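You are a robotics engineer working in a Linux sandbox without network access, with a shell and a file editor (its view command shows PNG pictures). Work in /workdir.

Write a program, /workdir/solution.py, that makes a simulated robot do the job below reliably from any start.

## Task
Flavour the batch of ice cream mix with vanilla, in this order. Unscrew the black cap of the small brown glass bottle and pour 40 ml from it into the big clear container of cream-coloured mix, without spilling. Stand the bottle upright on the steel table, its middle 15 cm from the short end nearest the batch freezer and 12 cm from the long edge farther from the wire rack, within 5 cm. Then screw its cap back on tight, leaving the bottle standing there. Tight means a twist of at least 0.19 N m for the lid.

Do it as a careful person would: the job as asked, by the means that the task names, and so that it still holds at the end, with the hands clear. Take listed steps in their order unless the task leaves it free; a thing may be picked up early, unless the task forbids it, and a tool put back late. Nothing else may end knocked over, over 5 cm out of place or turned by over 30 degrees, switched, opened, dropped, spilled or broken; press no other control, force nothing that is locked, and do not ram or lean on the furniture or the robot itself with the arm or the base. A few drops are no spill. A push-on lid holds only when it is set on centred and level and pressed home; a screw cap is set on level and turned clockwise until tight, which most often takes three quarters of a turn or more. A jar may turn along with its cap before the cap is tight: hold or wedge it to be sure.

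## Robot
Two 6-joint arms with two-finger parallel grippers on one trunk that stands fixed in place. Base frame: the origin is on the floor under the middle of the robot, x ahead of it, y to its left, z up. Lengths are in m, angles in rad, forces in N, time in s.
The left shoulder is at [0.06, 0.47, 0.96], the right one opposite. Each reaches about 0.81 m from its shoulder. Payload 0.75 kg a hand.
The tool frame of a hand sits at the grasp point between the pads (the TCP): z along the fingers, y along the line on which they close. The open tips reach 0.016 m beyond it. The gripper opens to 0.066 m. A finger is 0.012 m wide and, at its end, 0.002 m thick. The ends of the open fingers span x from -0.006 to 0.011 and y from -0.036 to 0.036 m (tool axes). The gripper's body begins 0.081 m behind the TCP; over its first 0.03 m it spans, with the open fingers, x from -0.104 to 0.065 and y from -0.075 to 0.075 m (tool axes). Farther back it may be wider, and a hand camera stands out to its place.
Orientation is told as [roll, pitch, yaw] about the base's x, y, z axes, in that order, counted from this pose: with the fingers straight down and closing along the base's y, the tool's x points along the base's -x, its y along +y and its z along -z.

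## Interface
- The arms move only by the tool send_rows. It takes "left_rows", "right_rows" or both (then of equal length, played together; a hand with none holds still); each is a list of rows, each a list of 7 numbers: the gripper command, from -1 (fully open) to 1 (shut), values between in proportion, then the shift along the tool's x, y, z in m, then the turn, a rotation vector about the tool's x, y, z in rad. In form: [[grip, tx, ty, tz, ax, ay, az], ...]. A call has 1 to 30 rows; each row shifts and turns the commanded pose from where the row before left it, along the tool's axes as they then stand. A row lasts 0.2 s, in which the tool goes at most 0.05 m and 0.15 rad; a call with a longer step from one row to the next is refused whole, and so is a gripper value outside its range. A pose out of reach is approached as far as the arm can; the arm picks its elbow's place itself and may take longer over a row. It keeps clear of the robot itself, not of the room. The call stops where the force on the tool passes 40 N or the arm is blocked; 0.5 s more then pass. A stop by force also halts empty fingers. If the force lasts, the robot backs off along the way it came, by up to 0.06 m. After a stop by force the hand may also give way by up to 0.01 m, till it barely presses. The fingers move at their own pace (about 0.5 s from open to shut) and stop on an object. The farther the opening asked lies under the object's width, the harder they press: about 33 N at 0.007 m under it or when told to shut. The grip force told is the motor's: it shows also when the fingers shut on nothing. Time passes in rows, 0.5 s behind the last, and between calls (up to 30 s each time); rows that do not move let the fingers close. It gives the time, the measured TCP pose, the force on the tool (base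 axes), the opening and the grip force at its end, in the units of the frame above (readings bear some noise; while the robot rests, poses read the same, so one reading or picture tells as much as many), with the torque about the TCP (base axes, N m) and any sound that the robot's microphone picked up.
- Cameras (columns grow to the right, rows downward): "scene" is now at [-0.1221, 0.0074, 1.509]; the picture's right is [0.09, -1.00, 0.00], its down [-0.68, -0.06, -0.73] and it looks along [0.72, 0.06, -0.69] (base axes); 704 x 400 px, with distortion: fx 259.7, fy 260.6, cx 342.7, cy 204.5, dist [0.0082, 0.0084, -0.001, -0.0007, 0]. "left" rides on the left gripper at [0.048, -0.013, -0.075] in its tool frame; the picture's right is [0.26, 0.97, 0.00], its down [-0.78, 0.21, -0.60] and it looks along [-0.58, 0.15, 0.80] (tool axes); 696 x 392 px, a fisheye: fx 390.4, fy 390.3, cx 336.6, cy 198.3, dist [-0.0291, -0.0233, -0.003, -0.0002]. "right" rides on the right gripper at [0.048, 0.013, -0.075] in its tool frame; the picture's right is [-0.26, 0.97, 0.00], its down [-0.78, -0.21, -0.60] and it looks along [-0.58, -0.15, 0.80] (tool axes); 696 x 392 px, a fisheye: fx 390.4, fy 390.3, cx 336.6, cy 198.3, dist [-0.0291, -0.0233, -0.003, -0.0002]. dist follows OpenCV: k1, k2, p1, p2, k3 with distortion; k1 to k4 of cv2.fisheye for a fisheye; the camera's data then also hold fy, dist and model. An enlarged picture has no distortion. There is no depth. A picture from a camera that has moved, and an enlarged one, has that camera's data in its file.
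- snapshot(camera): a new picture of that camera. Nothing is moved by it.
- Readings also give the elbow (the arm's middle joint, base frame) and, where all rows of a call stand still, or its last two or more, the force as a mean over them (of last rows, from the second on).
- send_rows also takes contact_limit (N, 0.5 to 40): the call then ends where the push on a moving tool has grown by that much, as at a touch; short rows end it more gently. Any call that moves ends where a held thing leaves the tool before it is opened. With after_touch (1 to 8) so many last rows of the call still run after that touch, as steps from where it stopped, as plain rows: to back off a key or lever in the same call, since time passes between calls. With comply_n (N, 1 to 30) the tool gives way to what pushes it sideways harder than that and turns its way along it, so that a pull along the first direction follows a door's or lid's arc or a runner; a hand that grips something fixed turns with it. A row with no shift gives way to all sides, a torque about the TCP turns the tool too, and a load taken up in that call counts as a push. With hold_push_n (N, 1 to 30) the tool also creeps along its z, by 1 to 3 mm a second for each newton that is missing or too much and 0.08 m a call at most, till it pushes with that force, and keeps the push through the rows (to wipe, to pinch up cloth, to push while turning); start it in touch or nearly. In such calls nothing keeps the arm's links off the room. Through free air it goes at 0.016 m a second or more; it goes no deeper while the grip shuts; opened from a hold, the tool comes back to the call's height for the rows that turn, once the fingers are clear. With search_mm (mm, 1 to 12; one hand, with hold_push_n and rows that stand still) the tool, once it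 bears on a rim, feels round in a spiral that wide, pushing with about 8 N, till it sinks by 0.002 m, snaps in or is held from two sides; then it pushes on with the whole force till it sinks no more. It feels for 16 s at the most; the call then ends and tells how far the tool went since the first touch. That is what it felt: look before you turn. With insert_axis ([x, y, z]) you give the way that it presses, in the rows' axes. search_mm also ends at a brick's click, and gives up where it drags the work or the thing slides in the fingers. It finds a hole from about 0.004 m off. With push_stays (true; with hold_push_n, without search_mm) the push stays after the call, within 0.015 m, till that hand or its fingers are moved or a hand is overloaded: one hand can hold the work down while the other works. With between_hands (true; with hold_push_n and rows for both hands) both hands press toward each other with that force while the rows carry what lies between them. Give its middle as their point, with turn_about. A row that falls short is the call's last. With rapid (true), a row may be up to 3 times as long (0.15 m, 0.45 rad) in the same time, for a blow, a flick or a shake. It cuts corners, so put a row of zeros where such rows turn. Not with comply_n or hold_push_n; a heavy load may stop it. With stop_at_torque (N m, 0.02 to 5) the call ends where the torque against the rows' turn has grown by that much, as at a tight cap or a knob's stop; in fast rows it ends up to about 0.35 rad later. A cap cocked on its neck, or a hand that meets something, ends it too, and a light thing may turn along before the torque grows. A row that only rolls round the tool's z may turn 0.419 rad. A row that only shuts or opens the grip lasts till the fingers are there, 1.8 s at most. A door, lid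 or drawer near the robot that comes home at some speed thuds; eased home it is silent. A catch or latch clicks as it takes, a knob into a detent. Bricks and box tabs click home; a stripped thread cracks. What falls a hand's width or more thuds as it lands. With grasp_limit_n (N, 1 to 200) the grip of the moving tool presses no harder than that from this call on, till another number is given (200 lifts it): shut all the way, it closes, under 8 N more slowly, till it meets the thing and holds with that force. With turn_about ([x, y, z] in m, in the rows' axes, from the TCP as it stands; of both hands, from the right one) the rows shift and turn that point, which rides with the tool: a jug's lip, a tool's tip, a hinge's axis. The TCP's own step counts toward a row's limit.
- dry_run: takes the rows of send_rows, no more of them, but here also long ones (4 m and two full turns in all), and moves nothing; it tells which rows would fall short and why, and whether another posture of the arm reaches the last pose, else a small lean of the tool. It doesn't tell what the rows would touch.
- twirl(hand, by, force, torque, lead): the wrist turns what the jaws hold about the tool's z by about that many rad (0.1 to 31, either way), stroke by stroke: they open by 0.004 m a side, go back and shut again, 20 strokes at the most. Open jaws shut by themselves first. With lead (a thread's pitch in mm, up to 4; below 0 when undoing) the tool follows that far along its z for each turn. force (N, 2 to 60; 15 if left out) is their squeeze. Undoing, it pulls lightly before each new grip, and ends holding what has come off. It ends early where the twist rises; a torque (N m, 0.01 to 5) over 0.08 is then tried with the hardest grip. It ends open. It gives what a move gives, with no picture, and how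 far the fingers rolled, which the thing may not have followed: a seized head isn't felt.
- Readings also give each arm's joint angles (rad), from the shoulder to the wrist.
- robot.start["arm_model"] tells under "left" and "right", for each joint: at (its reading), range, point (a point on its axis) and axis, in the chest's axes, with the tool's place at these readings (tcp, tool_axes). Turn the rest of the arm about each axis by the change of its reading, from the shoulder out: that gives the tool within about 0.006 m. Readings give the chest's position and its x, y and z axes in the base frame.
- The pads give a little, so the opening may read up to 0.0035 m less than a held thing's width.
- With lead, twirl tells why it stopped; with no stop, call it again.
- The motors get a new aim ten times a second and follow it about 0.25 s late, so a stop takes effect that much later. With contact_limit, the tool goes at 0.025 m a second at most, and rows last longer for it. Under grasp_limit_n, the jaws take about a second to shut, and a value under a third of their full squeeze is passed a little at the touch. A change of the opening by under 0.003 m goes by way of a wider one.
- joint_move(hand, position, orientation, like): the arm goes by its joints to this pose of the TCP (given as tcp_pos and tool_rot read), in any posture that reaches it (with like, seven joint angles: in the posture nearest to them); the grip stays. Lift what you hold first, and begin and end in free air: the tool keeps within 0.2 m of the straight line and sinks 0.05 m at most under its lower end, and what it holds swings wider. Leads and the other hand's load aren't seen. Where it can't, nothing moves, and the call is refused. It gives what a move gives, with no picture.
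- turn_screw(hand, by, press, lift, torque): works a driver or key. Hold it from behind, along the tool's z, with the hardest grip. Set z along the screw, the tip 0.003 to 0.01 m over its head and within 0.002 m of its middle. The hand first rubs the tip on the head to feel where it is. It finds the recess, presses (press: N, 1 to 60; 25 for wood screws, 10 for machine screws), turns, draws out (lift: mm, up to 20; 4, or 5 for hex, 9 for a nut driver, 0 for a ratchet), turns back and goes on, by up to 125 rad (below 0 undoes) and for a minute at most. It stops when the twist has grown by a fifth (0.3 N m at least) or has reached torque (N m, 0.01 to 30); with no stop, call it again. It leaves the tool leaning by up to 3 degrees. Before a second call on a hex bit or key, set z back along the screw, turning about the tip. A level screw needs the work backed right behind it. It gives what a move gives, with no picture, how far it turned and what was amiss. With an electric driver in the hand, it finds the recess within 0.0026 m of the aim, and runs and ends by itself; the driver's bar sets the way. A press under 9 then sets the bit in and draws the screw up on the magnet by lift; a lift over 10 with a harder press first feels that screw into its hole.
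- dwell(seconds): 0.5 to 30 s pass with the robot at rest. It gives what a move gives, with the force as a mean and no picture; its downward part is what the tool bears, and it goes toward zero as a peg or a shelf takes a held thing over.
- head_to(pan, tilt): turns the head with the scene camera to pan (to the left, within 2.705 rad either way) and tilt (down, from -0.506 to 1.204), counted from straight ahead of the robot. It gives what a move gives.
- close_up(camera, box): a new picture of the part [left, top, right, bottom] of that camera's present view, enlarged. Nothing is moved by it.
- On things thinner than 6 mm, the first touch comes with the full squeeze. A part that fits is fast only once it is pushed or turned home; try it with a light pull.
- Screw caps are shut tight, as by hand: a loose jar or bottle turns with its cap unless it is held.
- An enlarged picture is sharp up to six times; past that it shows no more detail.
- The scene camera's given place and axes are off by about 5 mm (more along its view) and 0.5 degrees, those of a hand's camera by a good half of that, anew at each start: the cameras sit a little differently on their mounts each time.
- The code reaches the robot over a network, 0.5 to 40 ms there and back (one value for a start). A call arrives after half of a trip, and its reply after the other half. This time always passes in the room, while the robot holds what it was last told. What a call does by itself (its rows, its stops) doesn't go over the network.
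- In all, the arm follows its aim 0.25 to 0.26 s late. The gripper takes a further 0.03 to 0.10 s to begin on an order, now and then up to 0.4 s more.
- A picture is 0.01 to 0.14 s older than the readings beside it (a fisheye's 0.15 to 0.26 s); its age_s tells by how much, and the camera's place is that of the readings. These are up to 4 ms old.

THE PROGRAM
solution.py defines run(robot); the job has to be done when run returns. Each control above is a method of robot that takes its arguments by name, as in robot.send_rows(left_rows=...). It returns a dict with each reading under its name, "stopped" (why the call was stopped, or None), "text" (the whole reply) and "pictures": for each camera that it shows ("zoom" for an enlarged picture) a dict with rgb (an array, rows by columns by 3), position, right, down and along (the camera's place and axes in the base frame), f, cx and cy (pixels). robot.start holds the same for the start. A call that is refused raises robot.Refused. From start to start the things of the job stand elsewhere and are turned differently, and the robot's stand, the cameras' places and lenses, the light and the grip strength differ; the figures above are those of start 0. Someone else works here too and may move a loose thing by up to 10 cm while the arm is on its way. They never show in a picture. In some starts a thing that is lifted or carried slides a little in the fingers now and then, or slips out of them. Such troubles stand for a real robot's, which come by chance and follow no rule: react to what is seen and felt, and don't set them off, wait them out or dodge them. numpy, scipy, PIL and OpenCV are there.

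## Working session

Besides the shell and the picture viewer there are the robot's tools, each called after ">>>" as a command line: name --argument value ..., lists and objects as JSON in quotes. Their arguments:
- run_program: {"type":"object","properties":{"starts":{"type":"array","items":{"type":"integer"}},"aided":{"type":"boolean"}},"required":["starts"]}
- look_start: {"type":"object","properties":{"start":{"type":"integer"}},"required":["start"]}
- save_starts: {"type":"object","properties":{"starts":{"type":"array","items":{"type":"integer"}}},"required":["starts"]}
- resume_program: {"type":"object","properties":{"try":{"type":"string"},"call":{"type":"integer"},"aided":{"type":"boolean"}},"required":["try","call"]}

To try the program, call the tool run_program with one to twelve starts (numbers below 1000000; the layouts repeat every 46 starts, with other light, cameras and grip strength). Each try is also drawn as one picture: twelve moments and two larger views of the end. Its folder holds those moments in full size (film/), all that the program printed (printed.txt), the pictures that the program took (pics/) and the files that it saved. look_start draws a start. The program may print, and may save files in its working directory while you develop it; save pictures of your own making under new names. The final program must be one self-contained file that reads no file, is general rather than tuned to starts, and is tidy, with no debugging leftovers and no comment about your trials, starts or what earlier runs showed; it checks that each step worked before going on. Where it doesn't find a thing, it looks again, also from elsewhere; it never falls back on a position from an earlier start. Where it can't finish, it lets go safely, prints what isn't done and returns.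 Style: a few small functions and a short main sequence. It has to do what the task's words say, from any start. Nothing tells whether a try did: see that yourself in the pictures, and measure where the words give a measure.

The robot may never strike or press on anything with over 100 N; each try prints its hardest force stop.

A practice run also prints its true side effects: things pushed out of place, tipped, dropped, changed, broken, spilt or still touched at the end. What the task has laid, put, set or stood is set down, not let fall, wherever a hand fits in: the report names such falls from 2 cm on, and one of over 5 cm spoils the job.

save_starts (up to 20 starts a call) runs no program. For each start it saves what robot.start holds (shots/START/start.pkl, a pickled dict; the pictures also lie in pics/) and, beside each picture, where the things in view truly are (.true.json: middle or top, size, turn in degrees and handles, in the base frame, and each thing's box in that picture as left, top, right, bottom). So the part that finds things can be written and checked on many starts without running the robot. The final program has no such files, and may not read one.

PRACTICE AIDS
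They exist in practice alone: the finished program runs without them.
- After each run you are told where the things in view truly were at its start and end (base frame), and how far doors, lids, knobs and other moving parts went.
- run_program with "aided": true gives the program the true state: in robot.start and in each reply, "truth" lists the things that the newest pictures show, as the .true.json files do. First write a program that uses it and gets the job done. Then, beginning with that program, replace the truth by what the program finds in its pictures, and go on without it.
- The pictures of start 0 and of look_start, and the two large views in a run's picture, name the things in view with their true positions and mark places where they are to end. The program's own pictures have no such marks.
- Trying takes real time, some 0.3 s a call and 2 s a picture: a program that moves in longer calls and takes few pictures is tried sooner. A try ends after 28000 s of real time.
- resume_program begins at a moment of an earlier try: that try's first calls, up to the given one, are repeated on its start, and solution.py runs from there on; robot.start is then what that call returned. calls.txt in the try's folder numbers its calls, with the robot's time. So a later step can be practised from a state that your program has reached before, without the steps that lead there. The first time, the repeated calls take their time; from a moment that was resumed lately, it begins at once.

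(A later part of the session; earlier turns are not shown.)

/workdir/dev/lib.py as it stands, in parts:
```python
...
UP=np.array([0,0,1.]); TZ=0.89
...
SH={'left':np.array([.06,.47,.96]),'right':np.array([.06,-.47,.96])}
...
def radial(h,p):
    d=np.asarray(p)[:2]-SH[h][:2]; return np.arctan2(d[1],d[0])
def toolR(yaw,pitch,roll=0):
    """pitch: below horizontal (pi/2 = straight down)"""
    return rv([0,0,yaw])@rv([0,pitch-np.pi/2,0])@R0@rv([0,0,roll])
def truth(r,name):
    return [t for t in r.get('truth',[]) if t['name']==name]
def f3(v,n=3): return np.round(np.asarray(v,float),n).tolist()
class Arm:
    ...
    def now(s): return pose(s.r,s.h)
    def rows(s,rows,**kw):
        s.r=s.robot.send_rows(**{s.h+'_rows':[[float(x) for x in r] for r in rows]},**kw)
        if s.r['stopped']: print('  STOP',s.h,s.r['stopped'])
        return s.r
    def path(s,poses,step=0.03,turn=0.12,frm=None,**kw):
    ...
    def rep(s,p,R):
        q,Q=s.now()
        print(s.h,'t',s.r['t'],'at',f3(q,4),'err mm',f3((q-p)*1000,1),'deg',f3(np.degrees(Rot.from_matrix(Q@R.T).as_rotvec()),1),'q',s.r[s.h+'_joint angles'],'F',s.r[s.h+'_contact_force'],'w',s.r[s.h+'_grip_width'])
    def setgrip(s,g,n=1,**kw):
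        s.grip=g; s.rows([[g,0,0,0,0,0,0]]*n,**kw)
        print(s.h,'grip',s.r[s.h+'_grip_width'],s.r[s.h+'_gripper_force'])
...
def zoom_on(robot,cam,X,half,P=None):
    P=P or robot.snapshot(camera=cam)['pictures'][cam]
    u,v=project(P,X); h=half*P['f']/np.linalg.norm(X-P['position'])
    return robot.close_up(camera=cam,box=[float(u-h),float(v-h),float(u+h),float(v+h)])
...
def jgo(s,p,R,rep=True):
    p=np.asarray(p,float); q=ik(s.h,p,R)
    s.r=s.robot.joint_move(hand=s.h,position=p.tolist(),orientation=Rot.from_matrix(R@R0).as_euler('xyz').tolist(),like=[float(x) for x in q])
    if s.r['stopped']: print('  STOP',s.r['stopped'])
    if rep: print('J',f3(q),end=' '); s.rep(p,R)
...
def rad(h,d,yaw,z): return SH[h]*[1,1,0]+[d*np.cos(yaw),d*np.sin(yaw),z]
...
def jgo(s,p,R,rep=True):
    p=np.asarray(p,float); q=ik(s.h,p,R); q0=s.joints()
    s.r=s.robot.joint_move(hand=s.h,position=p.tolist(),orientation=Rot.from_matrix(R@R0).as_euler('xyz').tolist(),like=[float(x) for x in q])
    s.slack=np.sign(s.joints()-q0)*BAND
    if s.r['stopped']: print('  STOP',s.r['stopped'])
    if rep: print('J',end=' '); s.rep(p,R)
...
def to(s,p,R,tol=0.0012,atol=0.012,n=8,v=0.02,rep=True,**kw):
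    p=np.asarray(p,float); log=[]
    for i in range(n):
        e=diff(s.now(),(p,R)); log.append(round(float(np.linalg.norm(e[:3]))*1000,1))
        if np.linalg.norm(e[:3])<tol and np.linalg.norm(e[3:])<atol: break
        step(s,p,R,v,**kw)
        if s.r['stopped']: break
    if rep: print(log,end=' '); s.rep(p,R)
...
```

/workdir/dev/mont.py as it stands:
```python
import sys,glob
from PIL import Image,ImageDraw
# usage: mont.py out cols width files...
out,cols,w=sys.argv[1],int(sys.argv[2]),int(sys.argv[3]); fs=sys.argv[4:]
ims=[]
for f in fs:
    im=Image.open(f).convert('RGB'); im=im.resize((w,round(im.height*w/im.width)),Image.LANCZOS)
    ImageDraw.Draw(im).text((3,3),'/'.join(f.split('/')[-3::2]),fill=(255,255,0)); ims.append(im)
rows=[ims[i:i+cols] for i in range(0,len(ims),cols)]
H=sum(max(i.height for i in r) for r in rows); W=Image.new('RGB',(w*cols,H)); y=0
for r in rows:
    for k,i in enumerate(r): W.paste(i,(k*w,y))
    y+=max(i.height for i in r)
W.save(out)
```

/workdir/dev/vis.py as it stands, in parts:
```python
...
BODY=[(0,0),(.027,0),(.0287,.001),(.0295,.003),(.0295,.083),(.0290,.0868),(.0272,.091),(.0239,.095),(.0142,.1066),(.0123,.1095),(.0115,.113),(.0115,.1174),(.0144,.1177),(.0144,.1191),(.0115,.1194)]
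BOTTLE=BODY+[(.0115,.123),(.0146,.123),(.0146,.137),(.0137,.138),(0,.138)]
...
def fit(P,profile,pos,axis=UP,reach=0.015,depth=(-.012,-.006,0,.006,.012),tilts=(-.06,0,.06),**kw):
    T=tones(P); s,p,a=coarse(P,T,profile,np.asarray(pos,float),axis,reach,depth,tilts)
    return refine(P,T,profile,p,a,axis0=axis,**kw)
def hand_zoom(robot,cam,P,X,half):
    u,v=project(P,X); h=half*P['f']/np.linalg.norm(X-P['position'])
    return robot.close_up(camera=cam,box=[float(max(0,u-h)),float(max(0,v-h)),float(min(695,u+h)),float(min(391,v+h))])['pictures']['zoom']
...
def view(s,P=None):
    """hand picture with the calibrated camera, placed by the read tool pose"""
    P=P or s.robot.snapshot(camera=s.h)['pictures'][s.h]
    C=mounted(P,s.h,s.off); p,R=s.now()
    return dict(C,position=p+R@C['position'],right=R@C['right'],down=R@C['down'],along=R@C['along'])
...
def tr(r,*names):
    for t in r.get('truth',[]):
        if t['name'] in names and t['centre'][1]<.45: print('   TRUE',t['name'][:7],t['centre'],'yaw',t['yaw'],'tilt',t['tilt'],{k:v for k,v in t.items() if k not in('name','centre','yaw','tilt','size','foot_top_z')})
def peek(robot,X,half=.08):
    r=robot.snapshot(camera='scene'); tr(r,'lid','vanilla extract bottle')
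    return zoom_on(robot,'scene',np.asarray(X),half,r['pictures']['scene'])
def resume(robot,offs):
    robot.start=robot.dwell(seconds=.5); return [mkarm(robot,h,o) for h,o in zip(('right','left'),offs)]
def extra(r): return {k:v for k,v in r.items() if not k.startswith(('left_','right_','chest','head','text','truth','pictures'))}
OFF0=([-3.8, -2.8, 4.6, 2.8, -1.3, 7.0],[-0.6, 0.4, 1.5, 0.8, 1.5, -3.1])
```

View /workdir/pics/a.png

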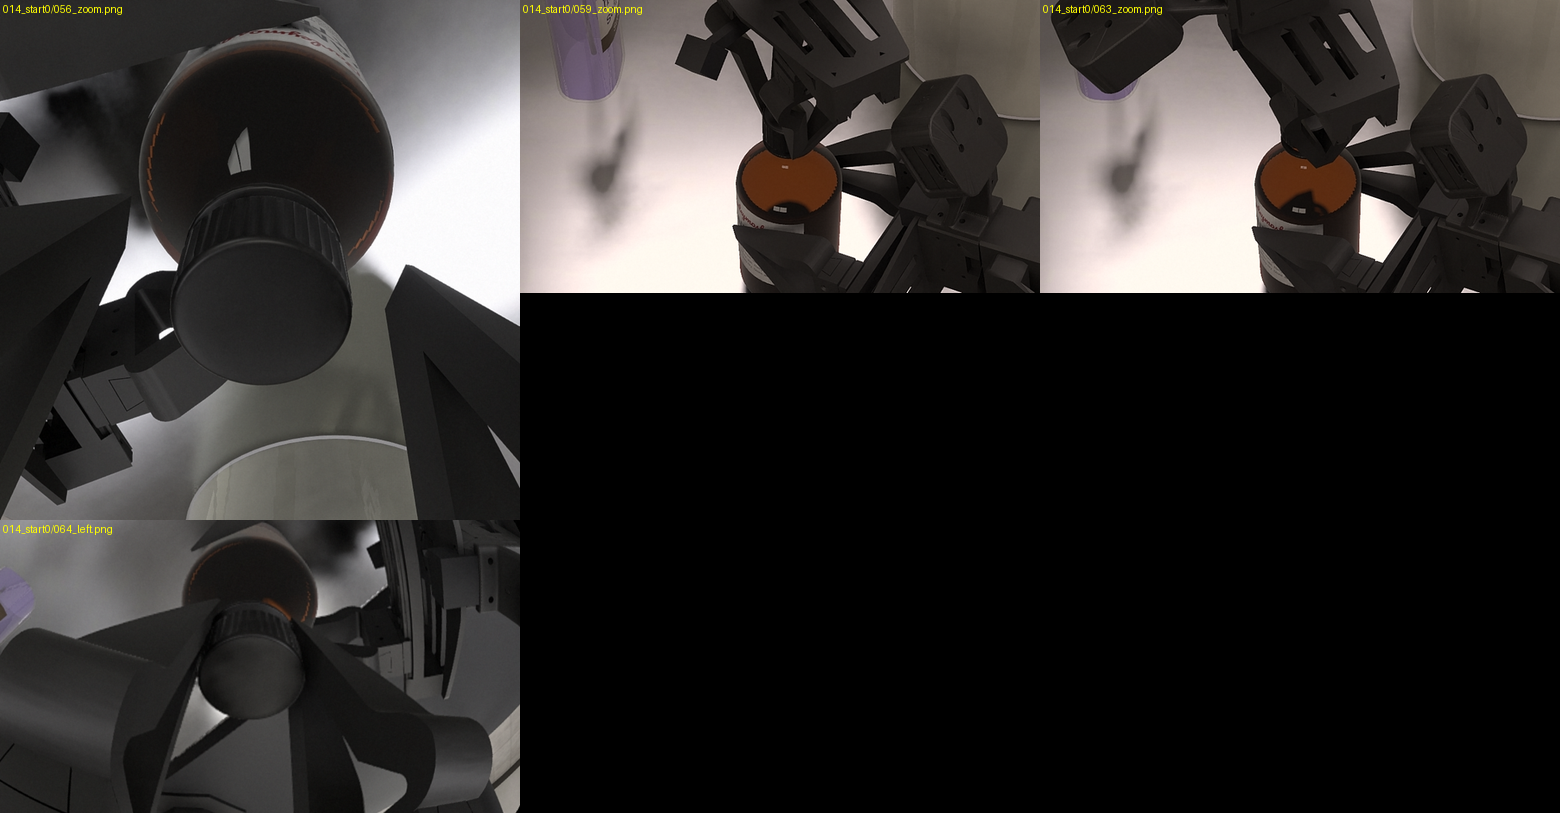

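```bash
cd /workdir; cat > solution.py <<'E'
import sys; sys.path.insert(0,'/workdir/dev')
from vis import *
def run(robot):
    R,L=resume(robot,OFF0); R.grip=1; L.grip=-.4
    p,D=L.now(); c=np.array([.32,.05,1.0]); yl=radial('left',p)
    L.rows([[L.grip,0,0,0,0,0,.29]]*10); D=toolR(yl,np.pi/2,2.9); L.to(p,D)
    P=L.view(); b,a,q=fit(P,BOTTLE,p-UP*.141,UP,reach=.005,depth=(-.003,0,.003)); print(f3(D.T@(b+a*.138-L.now()[0])*1000,1),f3(np.degrees(a[:2]),1),q)
    L.setgrip(1,2); L.rep(p,D)
    for k in range(8):
        L.rows([[1,0,0,-.003*.725/6.28/3,0,0,-.725/3]]*3); L.rep(p,toolR(yl,np.pi/2,2.9-.725*(k+1))); print(extra(L.r),L.r['left_wrist_torque'],L.r['right_tcp_pos'])
        tr(robot.snapshot(camera='scene'),'lid','vanilla extract bottle')
    p,D=L.now()
    for k in range(3):
        L.to(p+UP*.004*(k+1),D,n=2); print(extra(L.r),L.r['right_tcp_pos'])
        tr(robot.snapshot(camera='scene'),'lid','vanilla extract bottle')
    peek(robot,c)
E
```

```text
(no output)
```

>>> resume_program --try "013_start0" --call 46 --aided true

```text
start 0: the program ran to its end; ended at 58 s after 35 calls; force stops 0; side effects: vanilla extract is still touched; vanilla extract/cap is still touched; vanilla extract/cap does not stay where it was left; picture: runs/015_start0/film.png
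truly, at the start (base frame, m): vanilla extract bottle middle [0.321, 0.051, 0.957], turned -145.0 degrees; clear mix container middle [0.545, -0.095, 1.032], turned 95.0 degrees; big white pail middle [0.45, 0.421, 1.007], turned -20.0 degrees; tall white ice cream tub middle [0.45, 0.421, 1.027], turned -90.0 degrees; white tasting spoon middle [0.471, 0.661, 0.951], turned -50.0 degrees; soap pump middle [0.479, 0.2, 1.066], slid to -0.0 (shut 0.0, open 0.013); white tasting spoon middle [0.48, 0.678, 0.946], turned -58.0 degrees; caramel-stained tasting spoon middle [0.491, 0.686, 0.943], turned -66.0 degrees; tub of tasting spoons middle [0.49, 0.688, 0.946], turned -90.0 degrees; lilac hand soap middle [0.475, 0.203, 0.965], turned 2.0 degrees; lid middle [0.321, 0.051, 1.021], turned -145.0 degrees; lid middle [0.745, 0.528, 1.183], turned -80.0 degrees
truly, at the end (base frame, m): vanilla extract bottle middle [0.321, 0.049, 0.958], turned -145.0 degrees; clear mix container middle [0.545, -0.095, 1.032], turned 95.0 degrees; lid middle [0.322, 0.05, 1.038], turned -172.0 degrees; lilac hand soap middle [0.475, 0.203, 0.965], turned 2.0 degrees; tall white ice cream tub middle [0.45, 0.421, 1.027], turned -90.0 degrees; big white pail middle [0.45, 0.421, 1.007], turned -20.0 degrees
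truly, parts that move: soap pump slides from 0 (shut) to 13 (open) mm: -0 at the start, -0 to -0 on the way, -0 at the end
07, 0.496, 0.0, 0.976, -0.003, 1.677, 1.443] F [-9.0, 13.8, -4.0] w 0.0269
{'stopped': None, 't': 50.6, "left joints allow a turn about the tool's z of": [4.363, -1.571]} [0.32, 0.09, -0.09] [0.3215, 0.0523, 0.9548]
   TRUE vanilla [0.322, 0.049, 0.958] yaw -145.0 tilt 1 {}
   TRUE lid [0.322, 0.05, 1.024] yaw 105.0 tilt 1 {}
left t 51.8 at [0.3242, 0.0541, 1.0261] err mm [0.1, -0.2, 2.1] deg [0.4, -0.2, -0.4] q [1.007, 0.496, 0.0, 0.974, -0.005, 1.676, 2.169] F [-1.4, 2.9, 1.6] w 0.0269
{'stopped': None, 't': 51.8, "left joints allow a turn about the tool's z of": [5.236, -0.873]} [0.27, 0.26, -0.09] [0.3212, 0.0524, 0.9548]
   TRUE vanilla [0.322, 0.049, 0.958] yaw -145.0 tilt 1 {}
   TRUE lid [0.322, 0.051, 1.024] yaw 146.0 tilt 2 {}
left t 53.0 at [0.3253, 0.0541, 1.0264] err mm [1.2, -0.2, 2.4] deg [0.1, -0.2, -0.4] q [1.004, 0.496, 0.0, 0.974, -0.003, 1.672, 2.89] F [-3.9, 5.9, 0.6] w 0.0269
{'stopped': None, 't': 53.0, "left joints allow a turn about the tool's z of": [5.934, 0.0]} [0.16, -0.05, -0.01] [0.3212, 0.0525, 0.9545]
   TRUE vanilla [0.322, 0.049, 0.958] yaw -145.0 tilt 1 {}
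   TRUE lid [0.322, 0.051, 1.025] yaw -172.0 tilt 3 {}
[4.0, 4.0] left t 54.5 at [0.3242, 0.0542, 1.0328] err mm [-1.1, 0.1, 2.4] deg [0.0, 0.3, 0.1] q [1.004, 0.496, 0.0, 0.951, 0.002, 1.696, 2.892] F [-13.7, 20.9, -10.3] w 0.0269
{'stopped': None, 't': 54.5, "left joints allow a turn about the tool's z of": [5.934, -0.175]} [0.3204, 0.053, 0.9549]
   TRUE vanilla [0.321, 0.049, 0.958] yaw -144.0 tilt 1 {}
   TRUE lid [0.321, 0.051, 1.031] yaw -172.0 tilt 3 {}
[1.9, 2.6] left t 56.1 at [0.3268, 0.0528, 1.0363] err mm [1.5, -1.3, 1.9] deg [-0.3, -0.5, 0.6] q [1.004, 0.501, 0.0, 0.932, -0.005, 1.7, 2.901] F [5.4, -6.7, 1.0] w 0.0269
{'stopped': None, 't': 56.1, "left joints allow a turn about the tool's z of": [5.934, 0.0]} [0.3204, 0.0529, 0.9549]
   TRUE vanilla [0.321, 0.049, 0.958] yaw -145.0 tilt 1 {}
   TRUE lid [0.323, 0.05, 1.035] yaw -172.0 tilt 3 {}
[2.9, 2.5] left t 57.7 at [0.3254, 0.053, 1.04] err mm [0.1, -1.1, 1.6] deg [-0.2, -0.2, -0.2] q [1.005, 0.501, 0.0, 0.92, -0.003, 1.714, 2.889] F [3.1, -3.6, 6.7] w 0.0269
{'stopped': None, 't': 57.7, "left joints allow a turn about the tool's z of": [5.934, -0.175]} [0.3204, 0.0529, 0.9549]
   TRUE vanilla [0.321, 0.049, 0.958] yaw -145.0 tilt 1 {}
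   TRUE lid [0.322, 0.05, 1.038] yaw -172.0 tilt 3 {}
   TRUE vanilla [0.321, 0.049, 0.958] yaw -145.0 tilt 1 {}
   TRUE lid [0.322, 0.05, 1.038] yaw -172.0 tilt 3 {}
```

```bash
cd /workdir; D=$(./last); head -c 3300 ${D}printed.txt | sed 's/q \[.*\] F/F/'; tail -1 ${D}calls.txt
```

```text
[1.2, 4.3, 4.9, 5.0, 0.7] left t 41.6 at [0.3239, 0.0539, 1.0234] err mm [-0.2, -0.4, -0.6] deg [0.2, 0.2, 0.1] F [-12.8, 20.0, -9.5] w 0.0461
[-2.5, 0.8, 1.8] [0.3, -2.7] 0.7484662576687117
left grip 0.0269 32.4
left t 43.5 at [0.3241, 0.0539, 1.0233] err mm [0.0, -0.4, -0.7] deg [0.1, 0.1, 0.1] F [-4.7, 6.5, -0.5] w 0.0269
left t 44.6 at [0.3251, 0.0549, 1.0237] err mm [1.0, 0.6, -0.3] deg [0.4, -0.2, -0.5] F [-10.2, 17.2, -1.5] w 0.0269
{'stopped': None, 't': 44.6, "left joints allow a turn about the tool's z of": [0.873, -5.236]} [0.0, -0.35, -0.04] [0.32, 0.0535, 0.9545]
   TRUE vanilla [0.32, 0.05, 0.958] yaw -145.0 tilt 0 {}
   TRUE lid [0.32, 0.05, 1.021] yaw -104.0 tilt 0 {}
left t 45.8 at [0.3253, 0.0556, 1.0242] err mm [1.2, 1.3, 0.2] deg [0.6, -0.1, -0.5] F [0.5, -1.2, 6.4] w 0.0269
{'stopped': None, 't': 45.8, "left joints allow a turn about the tool's z of": [1.571, -4.363]} [0.4, 0.25, -0.1] [0.3208, 0.053, 0.9543]
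   TRUE vanilla [0.321, 0.049, 0.958] yaw -145.0 tilt 0 {}
   TRUE lid [0.321, 0.049, 1.022] yaw -62.0 tilt 0 {}
left t 47.0 at [0.3254, 0.0556, 1.0248] err mm [1.3, 1.3, 0.8] deg [0.5, -0.2, -0.3] F [-11.6, 20.1, -2.0] w 0.0269
{'stopped': None, 't': 47.0, "left joints allow a turn about the tool's z of": [2.269, -3.665]} [-0.26, -0.23, -0.06] [0.3216, 0.0523, 0.9546]
   TRUE vanilla [0.322, 0.049, 0.958] yaw -145.0 tilt 0 {}
   TRUE lid [0.322, 0.049, 1.023] yaw -20.0 tilt 1 {}
left t 48.2 at [0.325, 0.0552, 1.0252] err mm [0.9, 0.9, 1.2] deg [0.4, -0.1, -0.6] F [-10.7, 15.3, -4.5] w 0.0269
{'stopped': None, 't': 48.2, "left joints allow a turn about the tool's z of": [2.967, -2.967]} [-0.12, -0.41, -0.04] [0.322, 0.0521, 0.9547]
   TRUE vanilla [0.323, 0.049, 0.958] yaw -145.0 tilt 1 {}
   TRUE lid [0.323, 0.048, 1.023] yaw 21.0 tilt 1 {}
left t 49.4 at [0.3245, 0.0548, 1.0256] err mm [0.4, 0.5, 1.6] deg [0.4, -0.0, -0.5] F [-11.4, 18.9, -6.2] w 0.0269
{'stopped': None, 't': 49.4, "left joints allow a turn about the tool's z of": [3.665, -2.269]} [0.03, -0.52, -0.07] [0.322, 0.0521, 0.9548]
   TRUE vanilla [0.323, 0.049, 0.958] yaw -145.0 tilt 1 {}
   TRUE lid [0.323, 0.049, 1.024] yaw 63.0 tilt 1 {}
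left t 50.6 at [0.3237, 0.0545, 1.0258] err mm [-0.4, 0.2, 1.8] deg [0.5, -0.0, -0.4] F [-9.0, 13.8, -4.0] w 0.0269
{'stopped': None, 't': 50.6, "left joints allow a turn about the tool's z of": [4.363, -1.571]} [0.32, 0.09, -0.09] [0.3215, 0.0523, 0.9548]
   TRUE vanilla [0.322, 0.049, 0.958] yaw -145.0 tilt 1 {}
   TRUE lid [0.322, 0.05, 1.024] yaw 105.0 tilt 1 {}
left t 51.8 at [0.3242, 0.0541, 1.0261] err mm [0.1, -0.2, 2.1] deg [0.4, -0.2, -0.4] F [-1.4, 2.9, 1.6] w 0.0269
{'stopped': None, 't': 51.8, "left joints allow a turn about the tool's z of": [5.236, -0.873]} [0.27, 0.26, -0.09] [0.3212, 0.0524, 0.9548]
   TRUE vanilla [0.322, 0.049, 0.958] yaw -145.0 t81 57.8 s close_up
```

```bash
cd /workdir; cat >> dev/vis.py <<'E'
def held_volume(theta,wall=.002,floor=.003,lip=.135):
    P=np.array(BODY[3:11]+[(.0115,lip)]); z=np.arange(floor,lip,.0002)+.0001
    r=np.interp(z,P[:,1],P[:,0])-wall; r0=r[-1]
    x=np.clip(((lip-z)/np.tan(theta)-r0)/r,-1,1)
    return float((r*r*(np.arccos(-x)+x*np.sqrt(1-x*x))).sum()*.0002*1e6)
E
python3 -c "
import sys; sys.path.insert(0,'dev')
from vis import *
for w in (.0015,.002,.003): print([(t,round(held_volume(np.radians(t),w))) for t in range(50,91,5)], np.pi*(.0295-w)**2*(.0835-.003)*1e6)
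"
cat > solution.py <<'E'
import sys; sys.path.insert(0,'/workdir/dev')
from vis import *
def run(robot):
    R,L=resume(robot,OFF0); R.grip=1; L.grip=1
    p,D=L.now(); c=np.array([.32,.05,1.0])
    L.to(p+UP*.02,D,tol=.003); P=L.view(); hand_zoom(robot,'left',P,p-UP*.025,.04)
    L.to(p+UP*.05,D,tol=.003); L.to([.25,.2,1.15],D,tol=.01)
    peek(robot,c,.05)
    g,G=R.now(); pit=np.radians(12)
    R.to(g+UP*.1,G,tol=.005)
    C=np.array([.545,-.095,0]); yc=radial('right',C); d=np.linalg.norm((C-SH['right'])[:2]); y0=radial('right',g)
    R.to(g*[1,1,0]+UP*1.27,G,tol=.005)
    yaw=yc-np.arcsin(.085/d); T=rad('right',d-.02,yaw,1.265)
    R.jgo(T,toolR(yaw,pit)); R.to(T,toolR(yaw,pit),tol=.003)
    robot.head_to(pan=-.15,tilt=.45)
    S=robot.snapshot(camera='scene')['pictures']['scene']
    for deg in [30,55,62,66,68,70,72,74,76,78,80]:
        R.to(T,toolR(yaw,pit,-np.radians(deg)),tol=.005,atol=.008,n=3,v=.01); print(deg,extra(R.r))
        r=zoom_on(robot,'scene',np.array([.545,-.095,1.2]),.13,S); tr(r,'vanilla extract bottle')
        r=robot.dwell(seconds=2); print(extra(r))
    R.to(T,toolR(yaw,pit,0),tol=.005,n=2)
    r=zoom_on(robot,'scene',np.array([.545,-.095,1.2]),.13,S); print([t for t in r['truth'] if 'mix' in t['name'] or 'vanilla' in t['name']])
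E
```

```text
[(50, 240), (55, 238), (60, 232), (65, 222), (70, 207), (75, 180), (80, 143), (85, 102), (90, 63)] 198.272195553359
[(50, 231), (55, 229), (60, 224), (65, 216), (70, 202), (75, 177), (80, 141), (85, 101), (90, 63)] 191.2542702643211
[(50, 214), (55, 213), (60, 209), (65, 203), (70, 191), (75, 170), (80, 136), (85, 98), (90, 61)] 177.59776699916628
```

>>> resume_program --try "015_start0" --call 81 --aided true

```text
start 0: the program ran to its end; ended at 122 s after 60 calls; force stops 0; side effects: vanilla extract is still touched; vanilla extract/cap is still touched; picture: runs/016_start0/film.png
truly, at the start (base frame, m): vanilla extract bottle middle [0.321, 0.051, 0.957], turned -145.0 degrees; clear mix container middle [0.545, -0.095, 1.032], turned 95.0 degrees; big white pail middle [0.45, 0.421, 1.007], turned -20.0 degrees; tall white ice cream tub middle [0.45, 0.421, 1.027], turned -90.0 degrees; white tasting spoon middle [0.471, 0.661, 0.951], turned -50.0 degrees; soap pump middle [0.479, 0.2, 1.066], slid to -0.0 (shut 0.0, open 0.013); white tasting spoon middle [0.48, 0.678, 0.946], turned -58.0 degrees; caramel-stained tasting spoon middle [0.491, 0.686, 0.943], turned -66.0 degrees; tub of tasting spoons middle [0.49, 0.688, 0.946], turned -90.0 degrees; lilac hand soap middle [0.475, 0.203, 0.965], turned 2.0 degrees; lid middle [0.321, 0.051, 1.021], turned -145.0 degrees; lid middle [0.745, 0.528, 1.183], turned -80.0 degrees
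truly, at the end (base frame, m): vanilla extract bottle middle [0.573, -0.18, 1.269], turned -178.0 degrees; clear mix container middle [0.545, -0.095, 1.032], turned 95.0 degrees; lid middle [0.249, 0.198, 1.144], turned -173.0 degrees; soap pump middle [0.479, 0.2, 1.066], slid to -0.0 (shut 0.0, open 0.013); lilac hand soap middle [0.475, 0.203, 0.965], turned 2.0 degrees; big white pail middle [0.45, 0.421, 1.007], turned -20.0 degrees; tall white ice cream tub middle [0.45, 0.421, 1.027], turned -90.0 degrees
truly, parts that move: soap pump slides from 0 (shut) to 13 (open) mm: -0 at the start, -0 to -0 on the way, -0 at the end
7.2, "right joints allow a turn about the tool's z of": [4.189, -1.745]}
   TRUE vanilla [0.572, -0.176, 1.265] yaw -149.0 tilt 68 {}
{'stopped': None, 't': 99.8}
[1.0, 1.4] right t 100.7 at [0.5752, -0.176, 1.2664] err mm [0.3, -0.2, 1.4] deg [-0.1, -0.2, -0.2] q [0.52, 0.15, 0.0, 1.22, -0.014, 0.408, -1.248] F [-5.6, -2.8, -5.7] w 0.055
72 {'stopped': None, 't': 100.7, "right joints allow a turn about the tool's z of": [4.363, -1.745]}
   TRUE vanilla [0.572, -0.176, 1.266] yaw -148.0 tilt 71 {}
{'stopped': None, 't': 103.2}
[1.4, 0.9] right t 104.0 at [0.575, -0.1753, 1.2657] err mm [0.1, 0.5, 0.7] deg [0.1, -0.0, 0.3] q [0.518, 0.15, 0.0, 1.22, 0.009, 0.408, -1.302] F [5.1, 4.5, 2.2] w 0.055
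74 {'stopped': None, 't': 104.0, "right joints allow a turn about the tool's z of": [4.363, -1.745]}
   TRUE vanilla [0.572, -0.175, 1.265] yaw -146.0 tilt 72 {}
{'stopped': None, 't': 106.6}
[0.9, 4.0, 2.8] right t 109.0 at [0.5748, -0.1747, 1.2636] err mm [-0.1, 1.1, -1.4] deg [-0.3, -0.0, 0.4] q [0.52, 0.15, 0.0, 1.225, 0.009, 0.407, -1.34] F [1.3, 0.6, -10.6] w 0.055
76 {'stopped': None, 't': 109.0, "right joints allow a turn about the tool's z of": [4.363, -1.745]}
   TRUE vanilla [0.571, -0.175, 1.263] yaw -145.0 tilt 74 {}
{'stopped': None, 't': 111.6}
[1.8, 1.0] right t 112.4 at [0.575, -0.1762, 1.2659] err mm [0.1, -0.4, 0.9] deg [-0.1, -0.3, -0.1] q [0.52, 0.148, 0.0, 1.223, -0.009, 0.407, -1.358] F [5.9, 3.7, -5.1] w 0.055
78 {'stopped': None, 't': 112.4, "right joints allow a turn about the tool's z of": [4.363, -1.571]}
   TRUE vanilla [0.571, -0.176, 1.265] yaw -144.0 tilt 76 {}
{'stopped': None, 't': 115.0}
[1.0, 3.3] right t 115.7 at [0.5743, -0.1759, 1.2682] err mm [-0.6, -0.1, 3.2] deg [0.4, -0.2, -0.0] q [0.52, 0.147, 0.0, 1.222, 0.002, 0.407, -1.395] F [5.3, 3.8, -5.9] w 0.055
80 {'stopped': None, 't': 115.7, "right joints allow a turn about the tool's z of": [4.363, -1.571]}
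   TRUE vanilla [0.57, -0.176, 1.267] yaw -143.0 tilt 78 {}
{'stopped': None, 't': 118.3}
[3.3, 3.2] right t 122.0 at [0.574, -0.1776, 1.2665] err mm [-0.9, -1.8, 1.5] deg [-0.2, -0.2, -0.2] q [0.518, 0.145, 0.0, 1.227, -0.007, 0.408, 0.002] F [-8.3, -5.1, -9.7] w 0.0549
[{'name': 'vanilla extract bottle', 'centre': [0.573, -0.18, 1.269], 'size': [0.059, 0.059, 0.135], 'yaw': -178.0, 'tilt': 1, 'foot_top_z': [1.201, 1.337]}, {'name': 'clear mix container', 'centre': [0.545, -0.095, 1.032], 'size': [0.218, 0.245, 0.284], 'yaw': 95.0, 'tilt': 0, 'foot_top_z': [0.89, 1.174]}]
```

```bash
cd /workdir; D=$(./last); grep -E "TRUE|^[0-9]+ |sound|STOP" ${D}printed.txt | cut -c1-150 | sed "s/, \"right joints.*//"; python3 dev/mont.py pics/a.png 4 470 $(ls ${D}pics/*zoom.png | tail -14 | sed -n '1,3p;5,14p')
```

```text
   TRUE vanilla [0.321, 0.049, 0.958] yaw -145.0 tilt 1 {}
   TRUE lid [0.251, 0.194, 1.142] yaw -173.0 tilt 3 {}
30 {'stopped': None, 't': 76.9
   TRUE vanilla [0.573, -0.178, 1.269] yaw -169.0 tilt 30 {}
55 {'stopped': None, 't': 82.0
   TRUE vanilla [0.571, -0.175, 1.267] yaw -157.0 tilt 54 {}
62 {'stopped': None, 't': 85.6
   TRUE vanilla [0.571, -0.176, 1.267] yaw -153.0 tilt 61 {}
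66 {'stopped': None, 't': 88.9
   TRUE vanilla [0.572, -0.177, 1.267] yaw -151.0 tilt 65 {}
68 {'stopped': None, 't': 92.3
   TRUE vanilla [0.572, -0.177, 1.268] yaw -150.0 tilt 67 {}
70 {'stopped': None, 't': 97.2
   TRUE vanilla [0.572, -0.176, 1.265] yaw -149.0 tilt 68 {}
72 {'stopped': None, 't': 100.7
   TRUE vanilla [0.572, -0.176, 1.266] yaw -148.0 tilt 71 {}
74 {'stopped': None, 't': 104.0
   TRUE vanilla [0.572, -0.175, 1.265] yaw -146.0 tilt 72 {}
76 {'stopped': None, 't': 109.0
   TRUE vanilla [0.571, -0.175, 1.263] yaw -145.0 tilt 74 {}
78 {'stopped': None, 't': 112.4
   TRUE vanilla [0.571, -0.176, 1.265] yaw -144.0 tilt 76 {}
80 {'stopped': None, 't': 115.7
   TRUE vanilla [0.57, -0.176, 1.267] yaw -143.0 tilt 78 {}
```

View /workdir/pics/a.png

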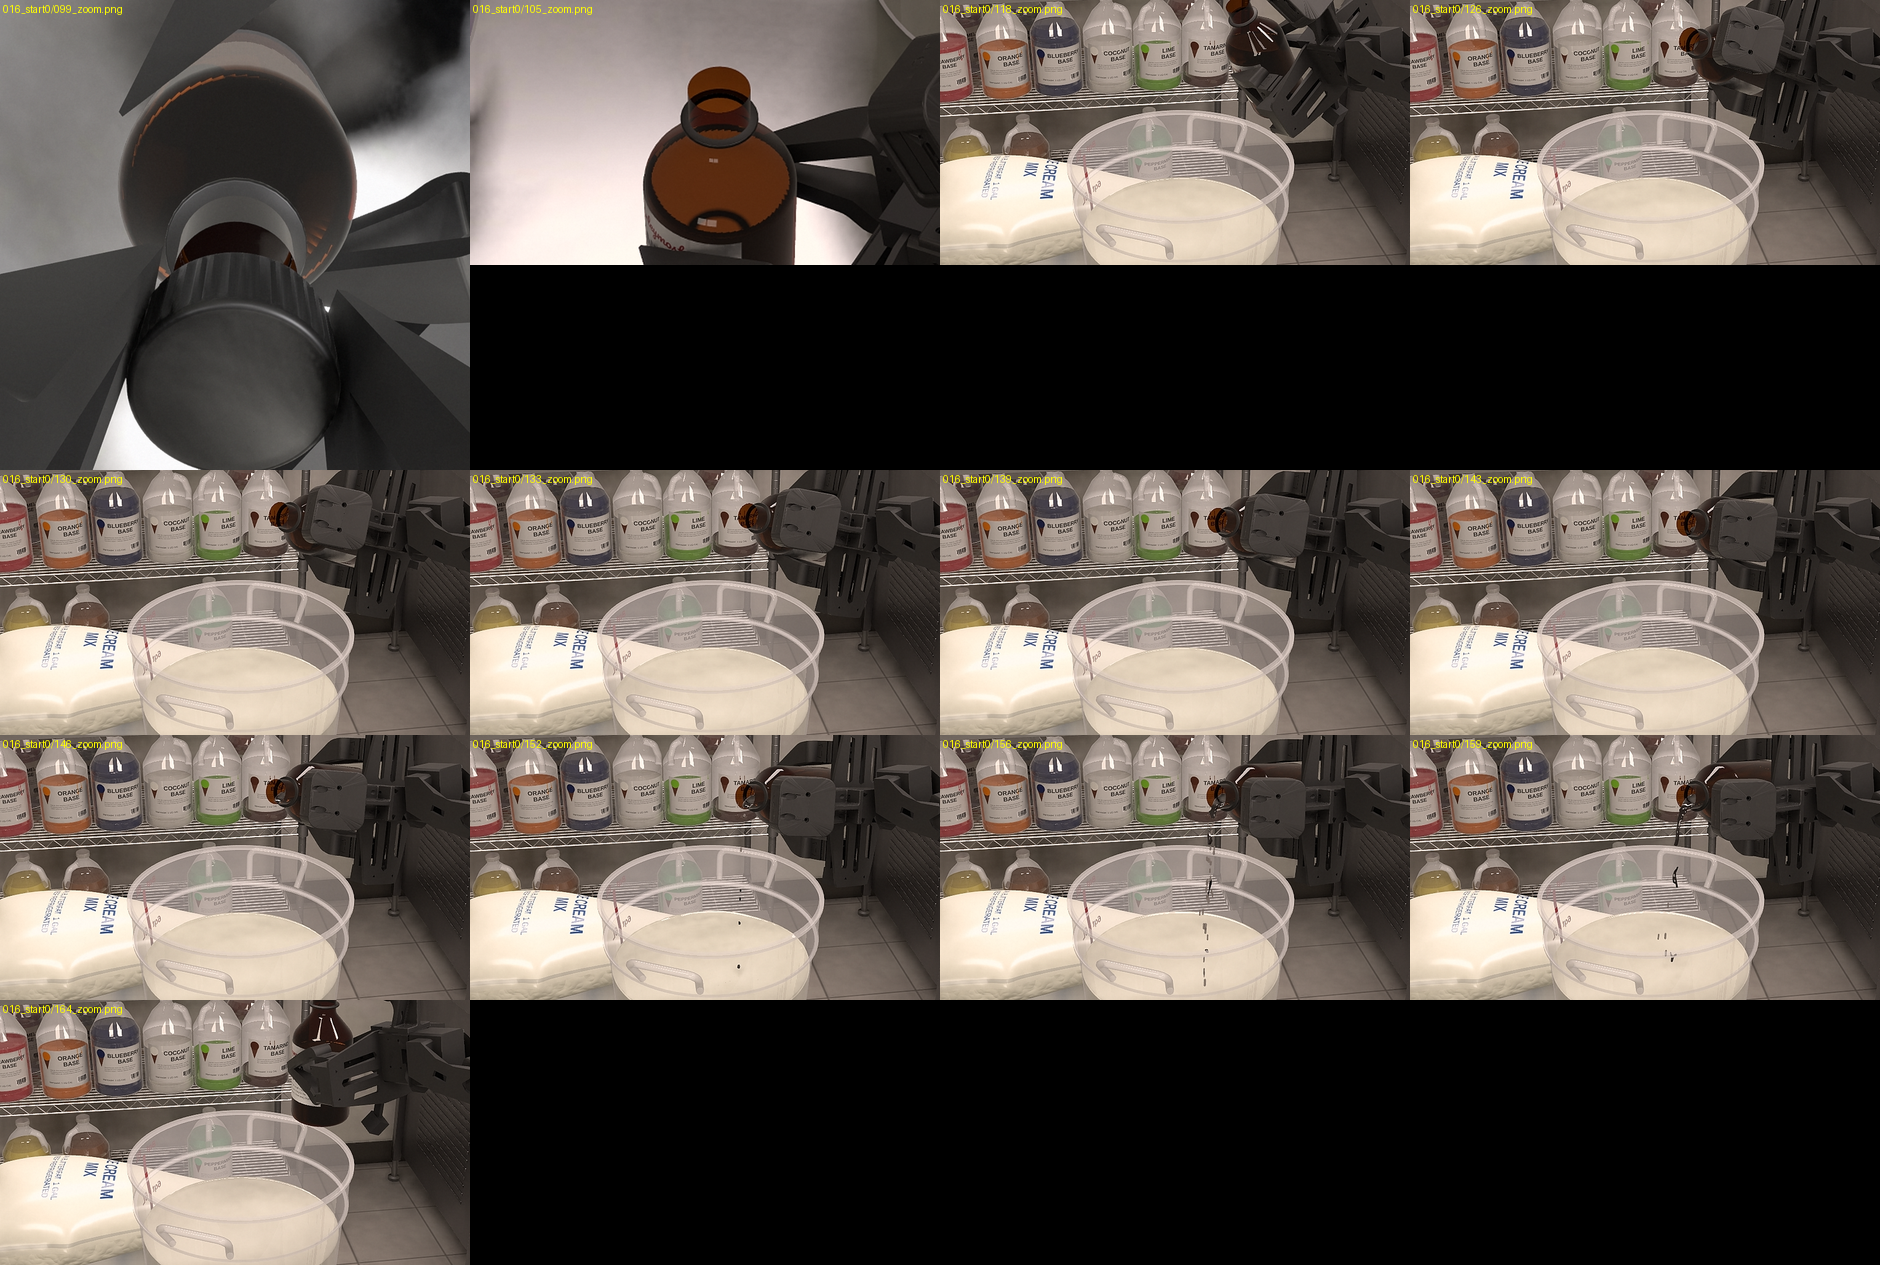

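```bash
cd /workdir; D=$(./last); tail -1 ${D}calls.txt; cat > solution.py <<'E'
import sys; sys.path.insert(0,'/workdir/dev')
from vis import *
def run(robot):
    R,L=resume(robot,OFF0); R.grip=1; L.grip=1; pit=np.radians(12)
    b=np.array([.35,-.10,TZ]); yaw=radial('right',b); u=np.array([np.cos(yaw),np.sin(yaw),0]); G=toolR(yaw,pit)
    R.jgo(b+UP*.37,G); R.to(b+UP*.085,G,tol=.003)
    for i in range(14):
        R.rows([[1,*(G.T@-UP*.002),0,0,0]]); print(f3(R.now()[0],4),R.r['right_contact_force'],extra(R.r))
        if i>4 and i%3==1: tr(robot.snapshot(camera='scene'),'vanilla extract bottle')
    R.setgrip(-1,2); R.rep(b,G)
    g=R.now()[0]; R.to(g-u*.1,G,tol=.003,v=.01)
    robot.head_to(pan=-.15,tilt=.8)
    b=np.array(truth(peek(robot,b+UP*.07,.06),'vanilla extract bottle')[0]['centre']); b[2]=TZ
    G=toolR(yaw,np.radians(36))
    for up in (.058,.09,.13,.17):
        R.to(b+UP*up-u*.11,G,tol=.003); P=R.view(); hand_zoom(robot,'right',P,b+UP*.075,.06)
E
```

```text
141 122.1 s close_up
```

>>> resume_program --try "016_start0" --call 141 --aided true

```text
start 0: the program ran to its end; ended at 154 s after 42 calls; force stops 0; side effects: vanilla extract/cap is still touched; picture: runs/017_start0/film.png
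truly, at the start (base frame, m): vanilla extract bottle middle [0.321, 0.051, 0.957], turned -145.0 degrees; clear mix container middle [0.545, -0.095, 1.032], turned 95.0 degrees; big white pail middle [0.45, 0.421, 1.007], turned -20.0 degrees; tall white ice cream tub middle [0.45, 0.421, 1.027], turned -90.0 degrees; white tasting spoon middle [0.471, 0.661, 0.951], turned -50.0 degrees; soap pump middle [0.479, 0.2, 1.066], slid to -0.0 (shut 0.0, open 0.013); white tasting spoon middle [0.48, 0.678, 0.946], turned -58.0 degrees; caramel-stained tasting spoon middle [0.491, 0.686, 0.943], turned -66.0 degrees; tub of tasting spoons middle [0.49, 0.688, 0.946], turned -90.0 degrees; lilac hand soap middle [0.475, 0.203, 0.965], turned 2.0 degrees; lid middle [0.321, 0.051, 1.021], turned -145.0 degrees; lid middle [0.745, 0.528, 1.183], turned -80.0 degrees
truly, at the end (base frame, m): vanilla extract bottle middle [0.353, -0.099, 0.957], turned -156.0 degrees; clear mix container middle [0.545, -0.095, 1.032], turned 95.0 degrees; lid middle [0.249, 0.199, 1.145], turned -173.0 degrees; soap pump middle [0.479, 0.2, 1.066], slid to -0.0 (shut 0.0, open 0.013); lilac hand soap middle [0.475, 0.203, 0.965], turned 2.0 degrees; big white pail middle [0.45, 0.421, 1.007], turned -20.0 degrees; tall white ice cream tub middle [0.45, 0.421, 1.027], turned -90.0 degrees
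truly, parts that move: soap pump slides from 0 (shut) to 13 (open) mm: -0 at the start, -0 to -0 on the way, -0 at the end
0.9781] [2.0, 2.0, 6.2] {'stopped': None, 't': 136.6, "right joints allow a turn about the tool's z of": [2.967, -2.967]}
[0.3497, -0.0996, 0.976] [1.1, 0.2, 5.4] {'stopped': None, 't': 137.4, "right joints allow a turn about the tool's z of": [2.967, -2.967]}
   TRUE vanilla [0.349, -0.103, 0.978] yaw -156.0 tilt 2 {}
[0.3497, -0.0997, 0.9743] [1.9, 1.3, 6.2] {'stopped': None, 't': 138.2, "right joints allow a turn about the tool's z of": [2.967, -2.967]}
[0.3498, -0.0998, 0.9721] [1.0, 0.9, 6.0] {'stopped': None, 't': 138.9, "right joints allow a turn about the tool's z of": [2.967, -2.967]}
[0.3499, -0.0997, 0.9704] [1.7, 0.7, 5.5] {'stopped': None, 't': 139.7, "right joints allow a turn about the tool's z of": [2.967, -2.967]}
   TRUE vanilla [0.349, -0.103, 0.973] yaw -156.0 tilt 2 {}
[0.3499, -0.0994, 0.9677] [1.8, 1.8, 5.8] {'stopped': None, 't': 140.5, "right joints allow a turn about the tool's z of": [2.967, -2.967]}
[0.3498, -0.0993, 0.9654] [0.3, 0.4, 5.7] {'stopped': None, 't': 141.2, "right joints allow a turn about the tool's z of": [2.967, -2.967]}
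[0.3499, -0.0993, 0.9634] [-0.6, 0.7, 5.7] {'stopped': None, 't': 142.0, "right joints allow a turn about the tool's z of": [2.967, -2.967]}
   TRUE vanilla [0.35, -0.102, 0.966] yaw -156.0 tilt 2 {}
right grip 0.0659 0.0
right t 144.0 at [0.3499, -0.0994, 0.9631] err mm [-0.1, 0.6, 73.1] deg [1.9, -1.3, -0.1] q [0.909, 0.162, 0.0, 2.391, 0.007, -0.81, -0.002] F [-1.3, 0.9, -1.5] w 0.0659
[100.0, 4.1, 1.5] right t 147.5 at [0.2877, -0.1787, 0.9618] err mm [-0.5, -0.6, -1.3] deg [-0.1, 0.2, 0.0] q [0.908, -0.11, 0.0, 2.735, 0.002, -0.84, 0.002] F [5.4, 9.2, -11.9] w 0.0659
   TRUE vanilla [0.353, -0.099, 0.957] yaw -156.0 tilt 0 {}
   TRUE lid [0.249, 0.198, 1.145] yaw -173.0 tilt 3 {}
[15.6, 2.6] right t 150.2 at [0.2841, -0.1871, 0.9462] err mm [-1.0, -1.5, -1.8] deg [-0.2, 0.0, 0.3] q [0.895, -0.272, 0.0, 2.576, -0.101, -0.103, 0.089] F [1.9, 1.7, -11.1] w 0.0659
[33.9, 1.6] right t 151.3 at [0.2852, -0.186, 0.9785] err mm [0.1, -0.4, -1.5] deg [-0.4, 0.1, -0.3] q [0.904, -0.358, 0.0, 2.508, -0.077, 0.058, 0.075] F [2.3, 1.6, -12.0] w 0.0659
[41.5, 1.8] right t 152.6 at [0.2836, -0.1847, 1.0204] err mm [-1.5, 0.9, 0.4] deg [0.2, -0.1, 0.5] q [0.901, -0.443, 0.0, 2.423, 0.058, 0.218, -0.065] F [2.6, 2.7, -9.7] w 0.0659
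[39.6, 1.4] right t 153.6 at [0.2865, -0.1855, 1.0597] err mm [1.4, 0.1, -0.3] deg [-0.2, 0.2, 0.1] q [0.892, -0.487, 0.0, 2.311, 0.031, 0.38, -0.04] F [1.6, 2.2, -10.1] w 0.0659
```

```bash
cd /workdir; D=$(./last); head -24 ${D}printed.txt | cut -c1-110; python3 dev/mont.py pics/a.png 5 390 $(ls ${D}pics/*zoom.png | tail -5)
```

```text
J right t 124.4 at [0.3587, -0.0919, 1.2368] err mm [8.7, 8.1, -23.2] deg [-2.6, 1.9, -0.2] q [0.902, -0.229, 
[262.1, 18.3, 12.8, 4.6, 1.3, 0.2] right t 131.4 at [0.3499, -0.1002, 0.9751] err mm [-0.1, -0.2, 0.1] deg [0.
[0.3496, -0.1001, 0.9756] [8.1, 11.3, -8.5] {'stopped': None, 't': 132.1, "right joints allow a turn about the
[0.3497, -0.0998, 0.977] [5.8, 5.6, -4.3] {'stopped': None, 't': 132.9, "right joints allow a turn about the t
[0.3496, -0.1001, 0.9777] [4.6, 6.8, -2.4] {'stopped': None, 't': 133.6, "right joints allow a turn about the 
[0.3498, -0.0999, 0.9794] [3.5, 3.9, 1.3] {'stopped': None, 't': 134.4, "right joints allow a turn about the t
[0.3498, -0.0999, 0.9804] [3.8, 2.5, 2.9] {'stopped': None, 't': 135.1, "right joints allow a turn about the t
[0.3496, -0.1001, 0.9809] [2.3, 0.8, 5.8] {'stopped': None, 't': 135.9, "right joints allow a turn about the t
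[0.3497, -0.0998, 0.9781] [2.0, 2.0, 6.2] {'stopped': None, 't': 136.6, "right joints allow a turn about the t
[0.3497, -0.0996, 0.976] [1.1, 0.2, 5.4] {'stopped': None, 't': 137.4, "right joints allow a turn about the to
   TRUE vanilla [0.349, -0.103, 0.978] yaw -156.0 tilt 2 {}
[0.3497, -0.0997, 0.9743] [1.9, 1.3, 6.2] {'stopped': None, 't': 138.2, "right joints allow a turn about the t
[0.3498, -0.0998, 0.9721] [1.0, 0.9, 6.0] {'stopped': None, 't': 138.9, "right joints allow a turn about the t
[0.3499, -0.0997, 0.9704] [1.7, 0.7, 5.5] {'stopped': None, 't': 139.7, "right joints allow a turn about the t
   TRUE vanilla [0.349, -0.103, 0.973] yaw -156.0 tilt 2 {}
[0.3499, -0.0994, 0.9677] [1.8, 1.8, 5.8] {'stopped': None, 't': 140.5, "right joints allow a turn about the t
[0.3498, -0.0993, 0.9654] [0.3, 0.4, 5.7] {'stopped': None, 't': 141.2, "right joints allow a turn about the t
[0.3499, -0.0993, 0.9634] [-0.6, 0.7, 5.7] {'stopped': None, 't': 142.0, "right joints allow a turn about the 
   TRUE vanilla [0.35, -0.102, 0.966] yaw -156.0 tilt 2 {}
right grip 0.0659 0.0
right t 144.0 at [0.3499, -0.0994, 0.9631] err mm [-0.1, 0.6, 73.1] deg [1.9, -1.3, -0.1] q [0.909, 0.162, 0.0
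[100.0, 4.1, 1.5] right t 147.5 at [0.2877, -0.1787, 0.9618] err mm [-0.5, -0.6, -1.3] deg [-0.1, 0.2, 0.0] q 
   TRUE vanilla [0.353, -0.099, 0.957] yaw -156.0 tilt 0 {}
   TRUE lid [0.249, 0.198, 1.145] yaw -173.0 tilt 3 {}
```

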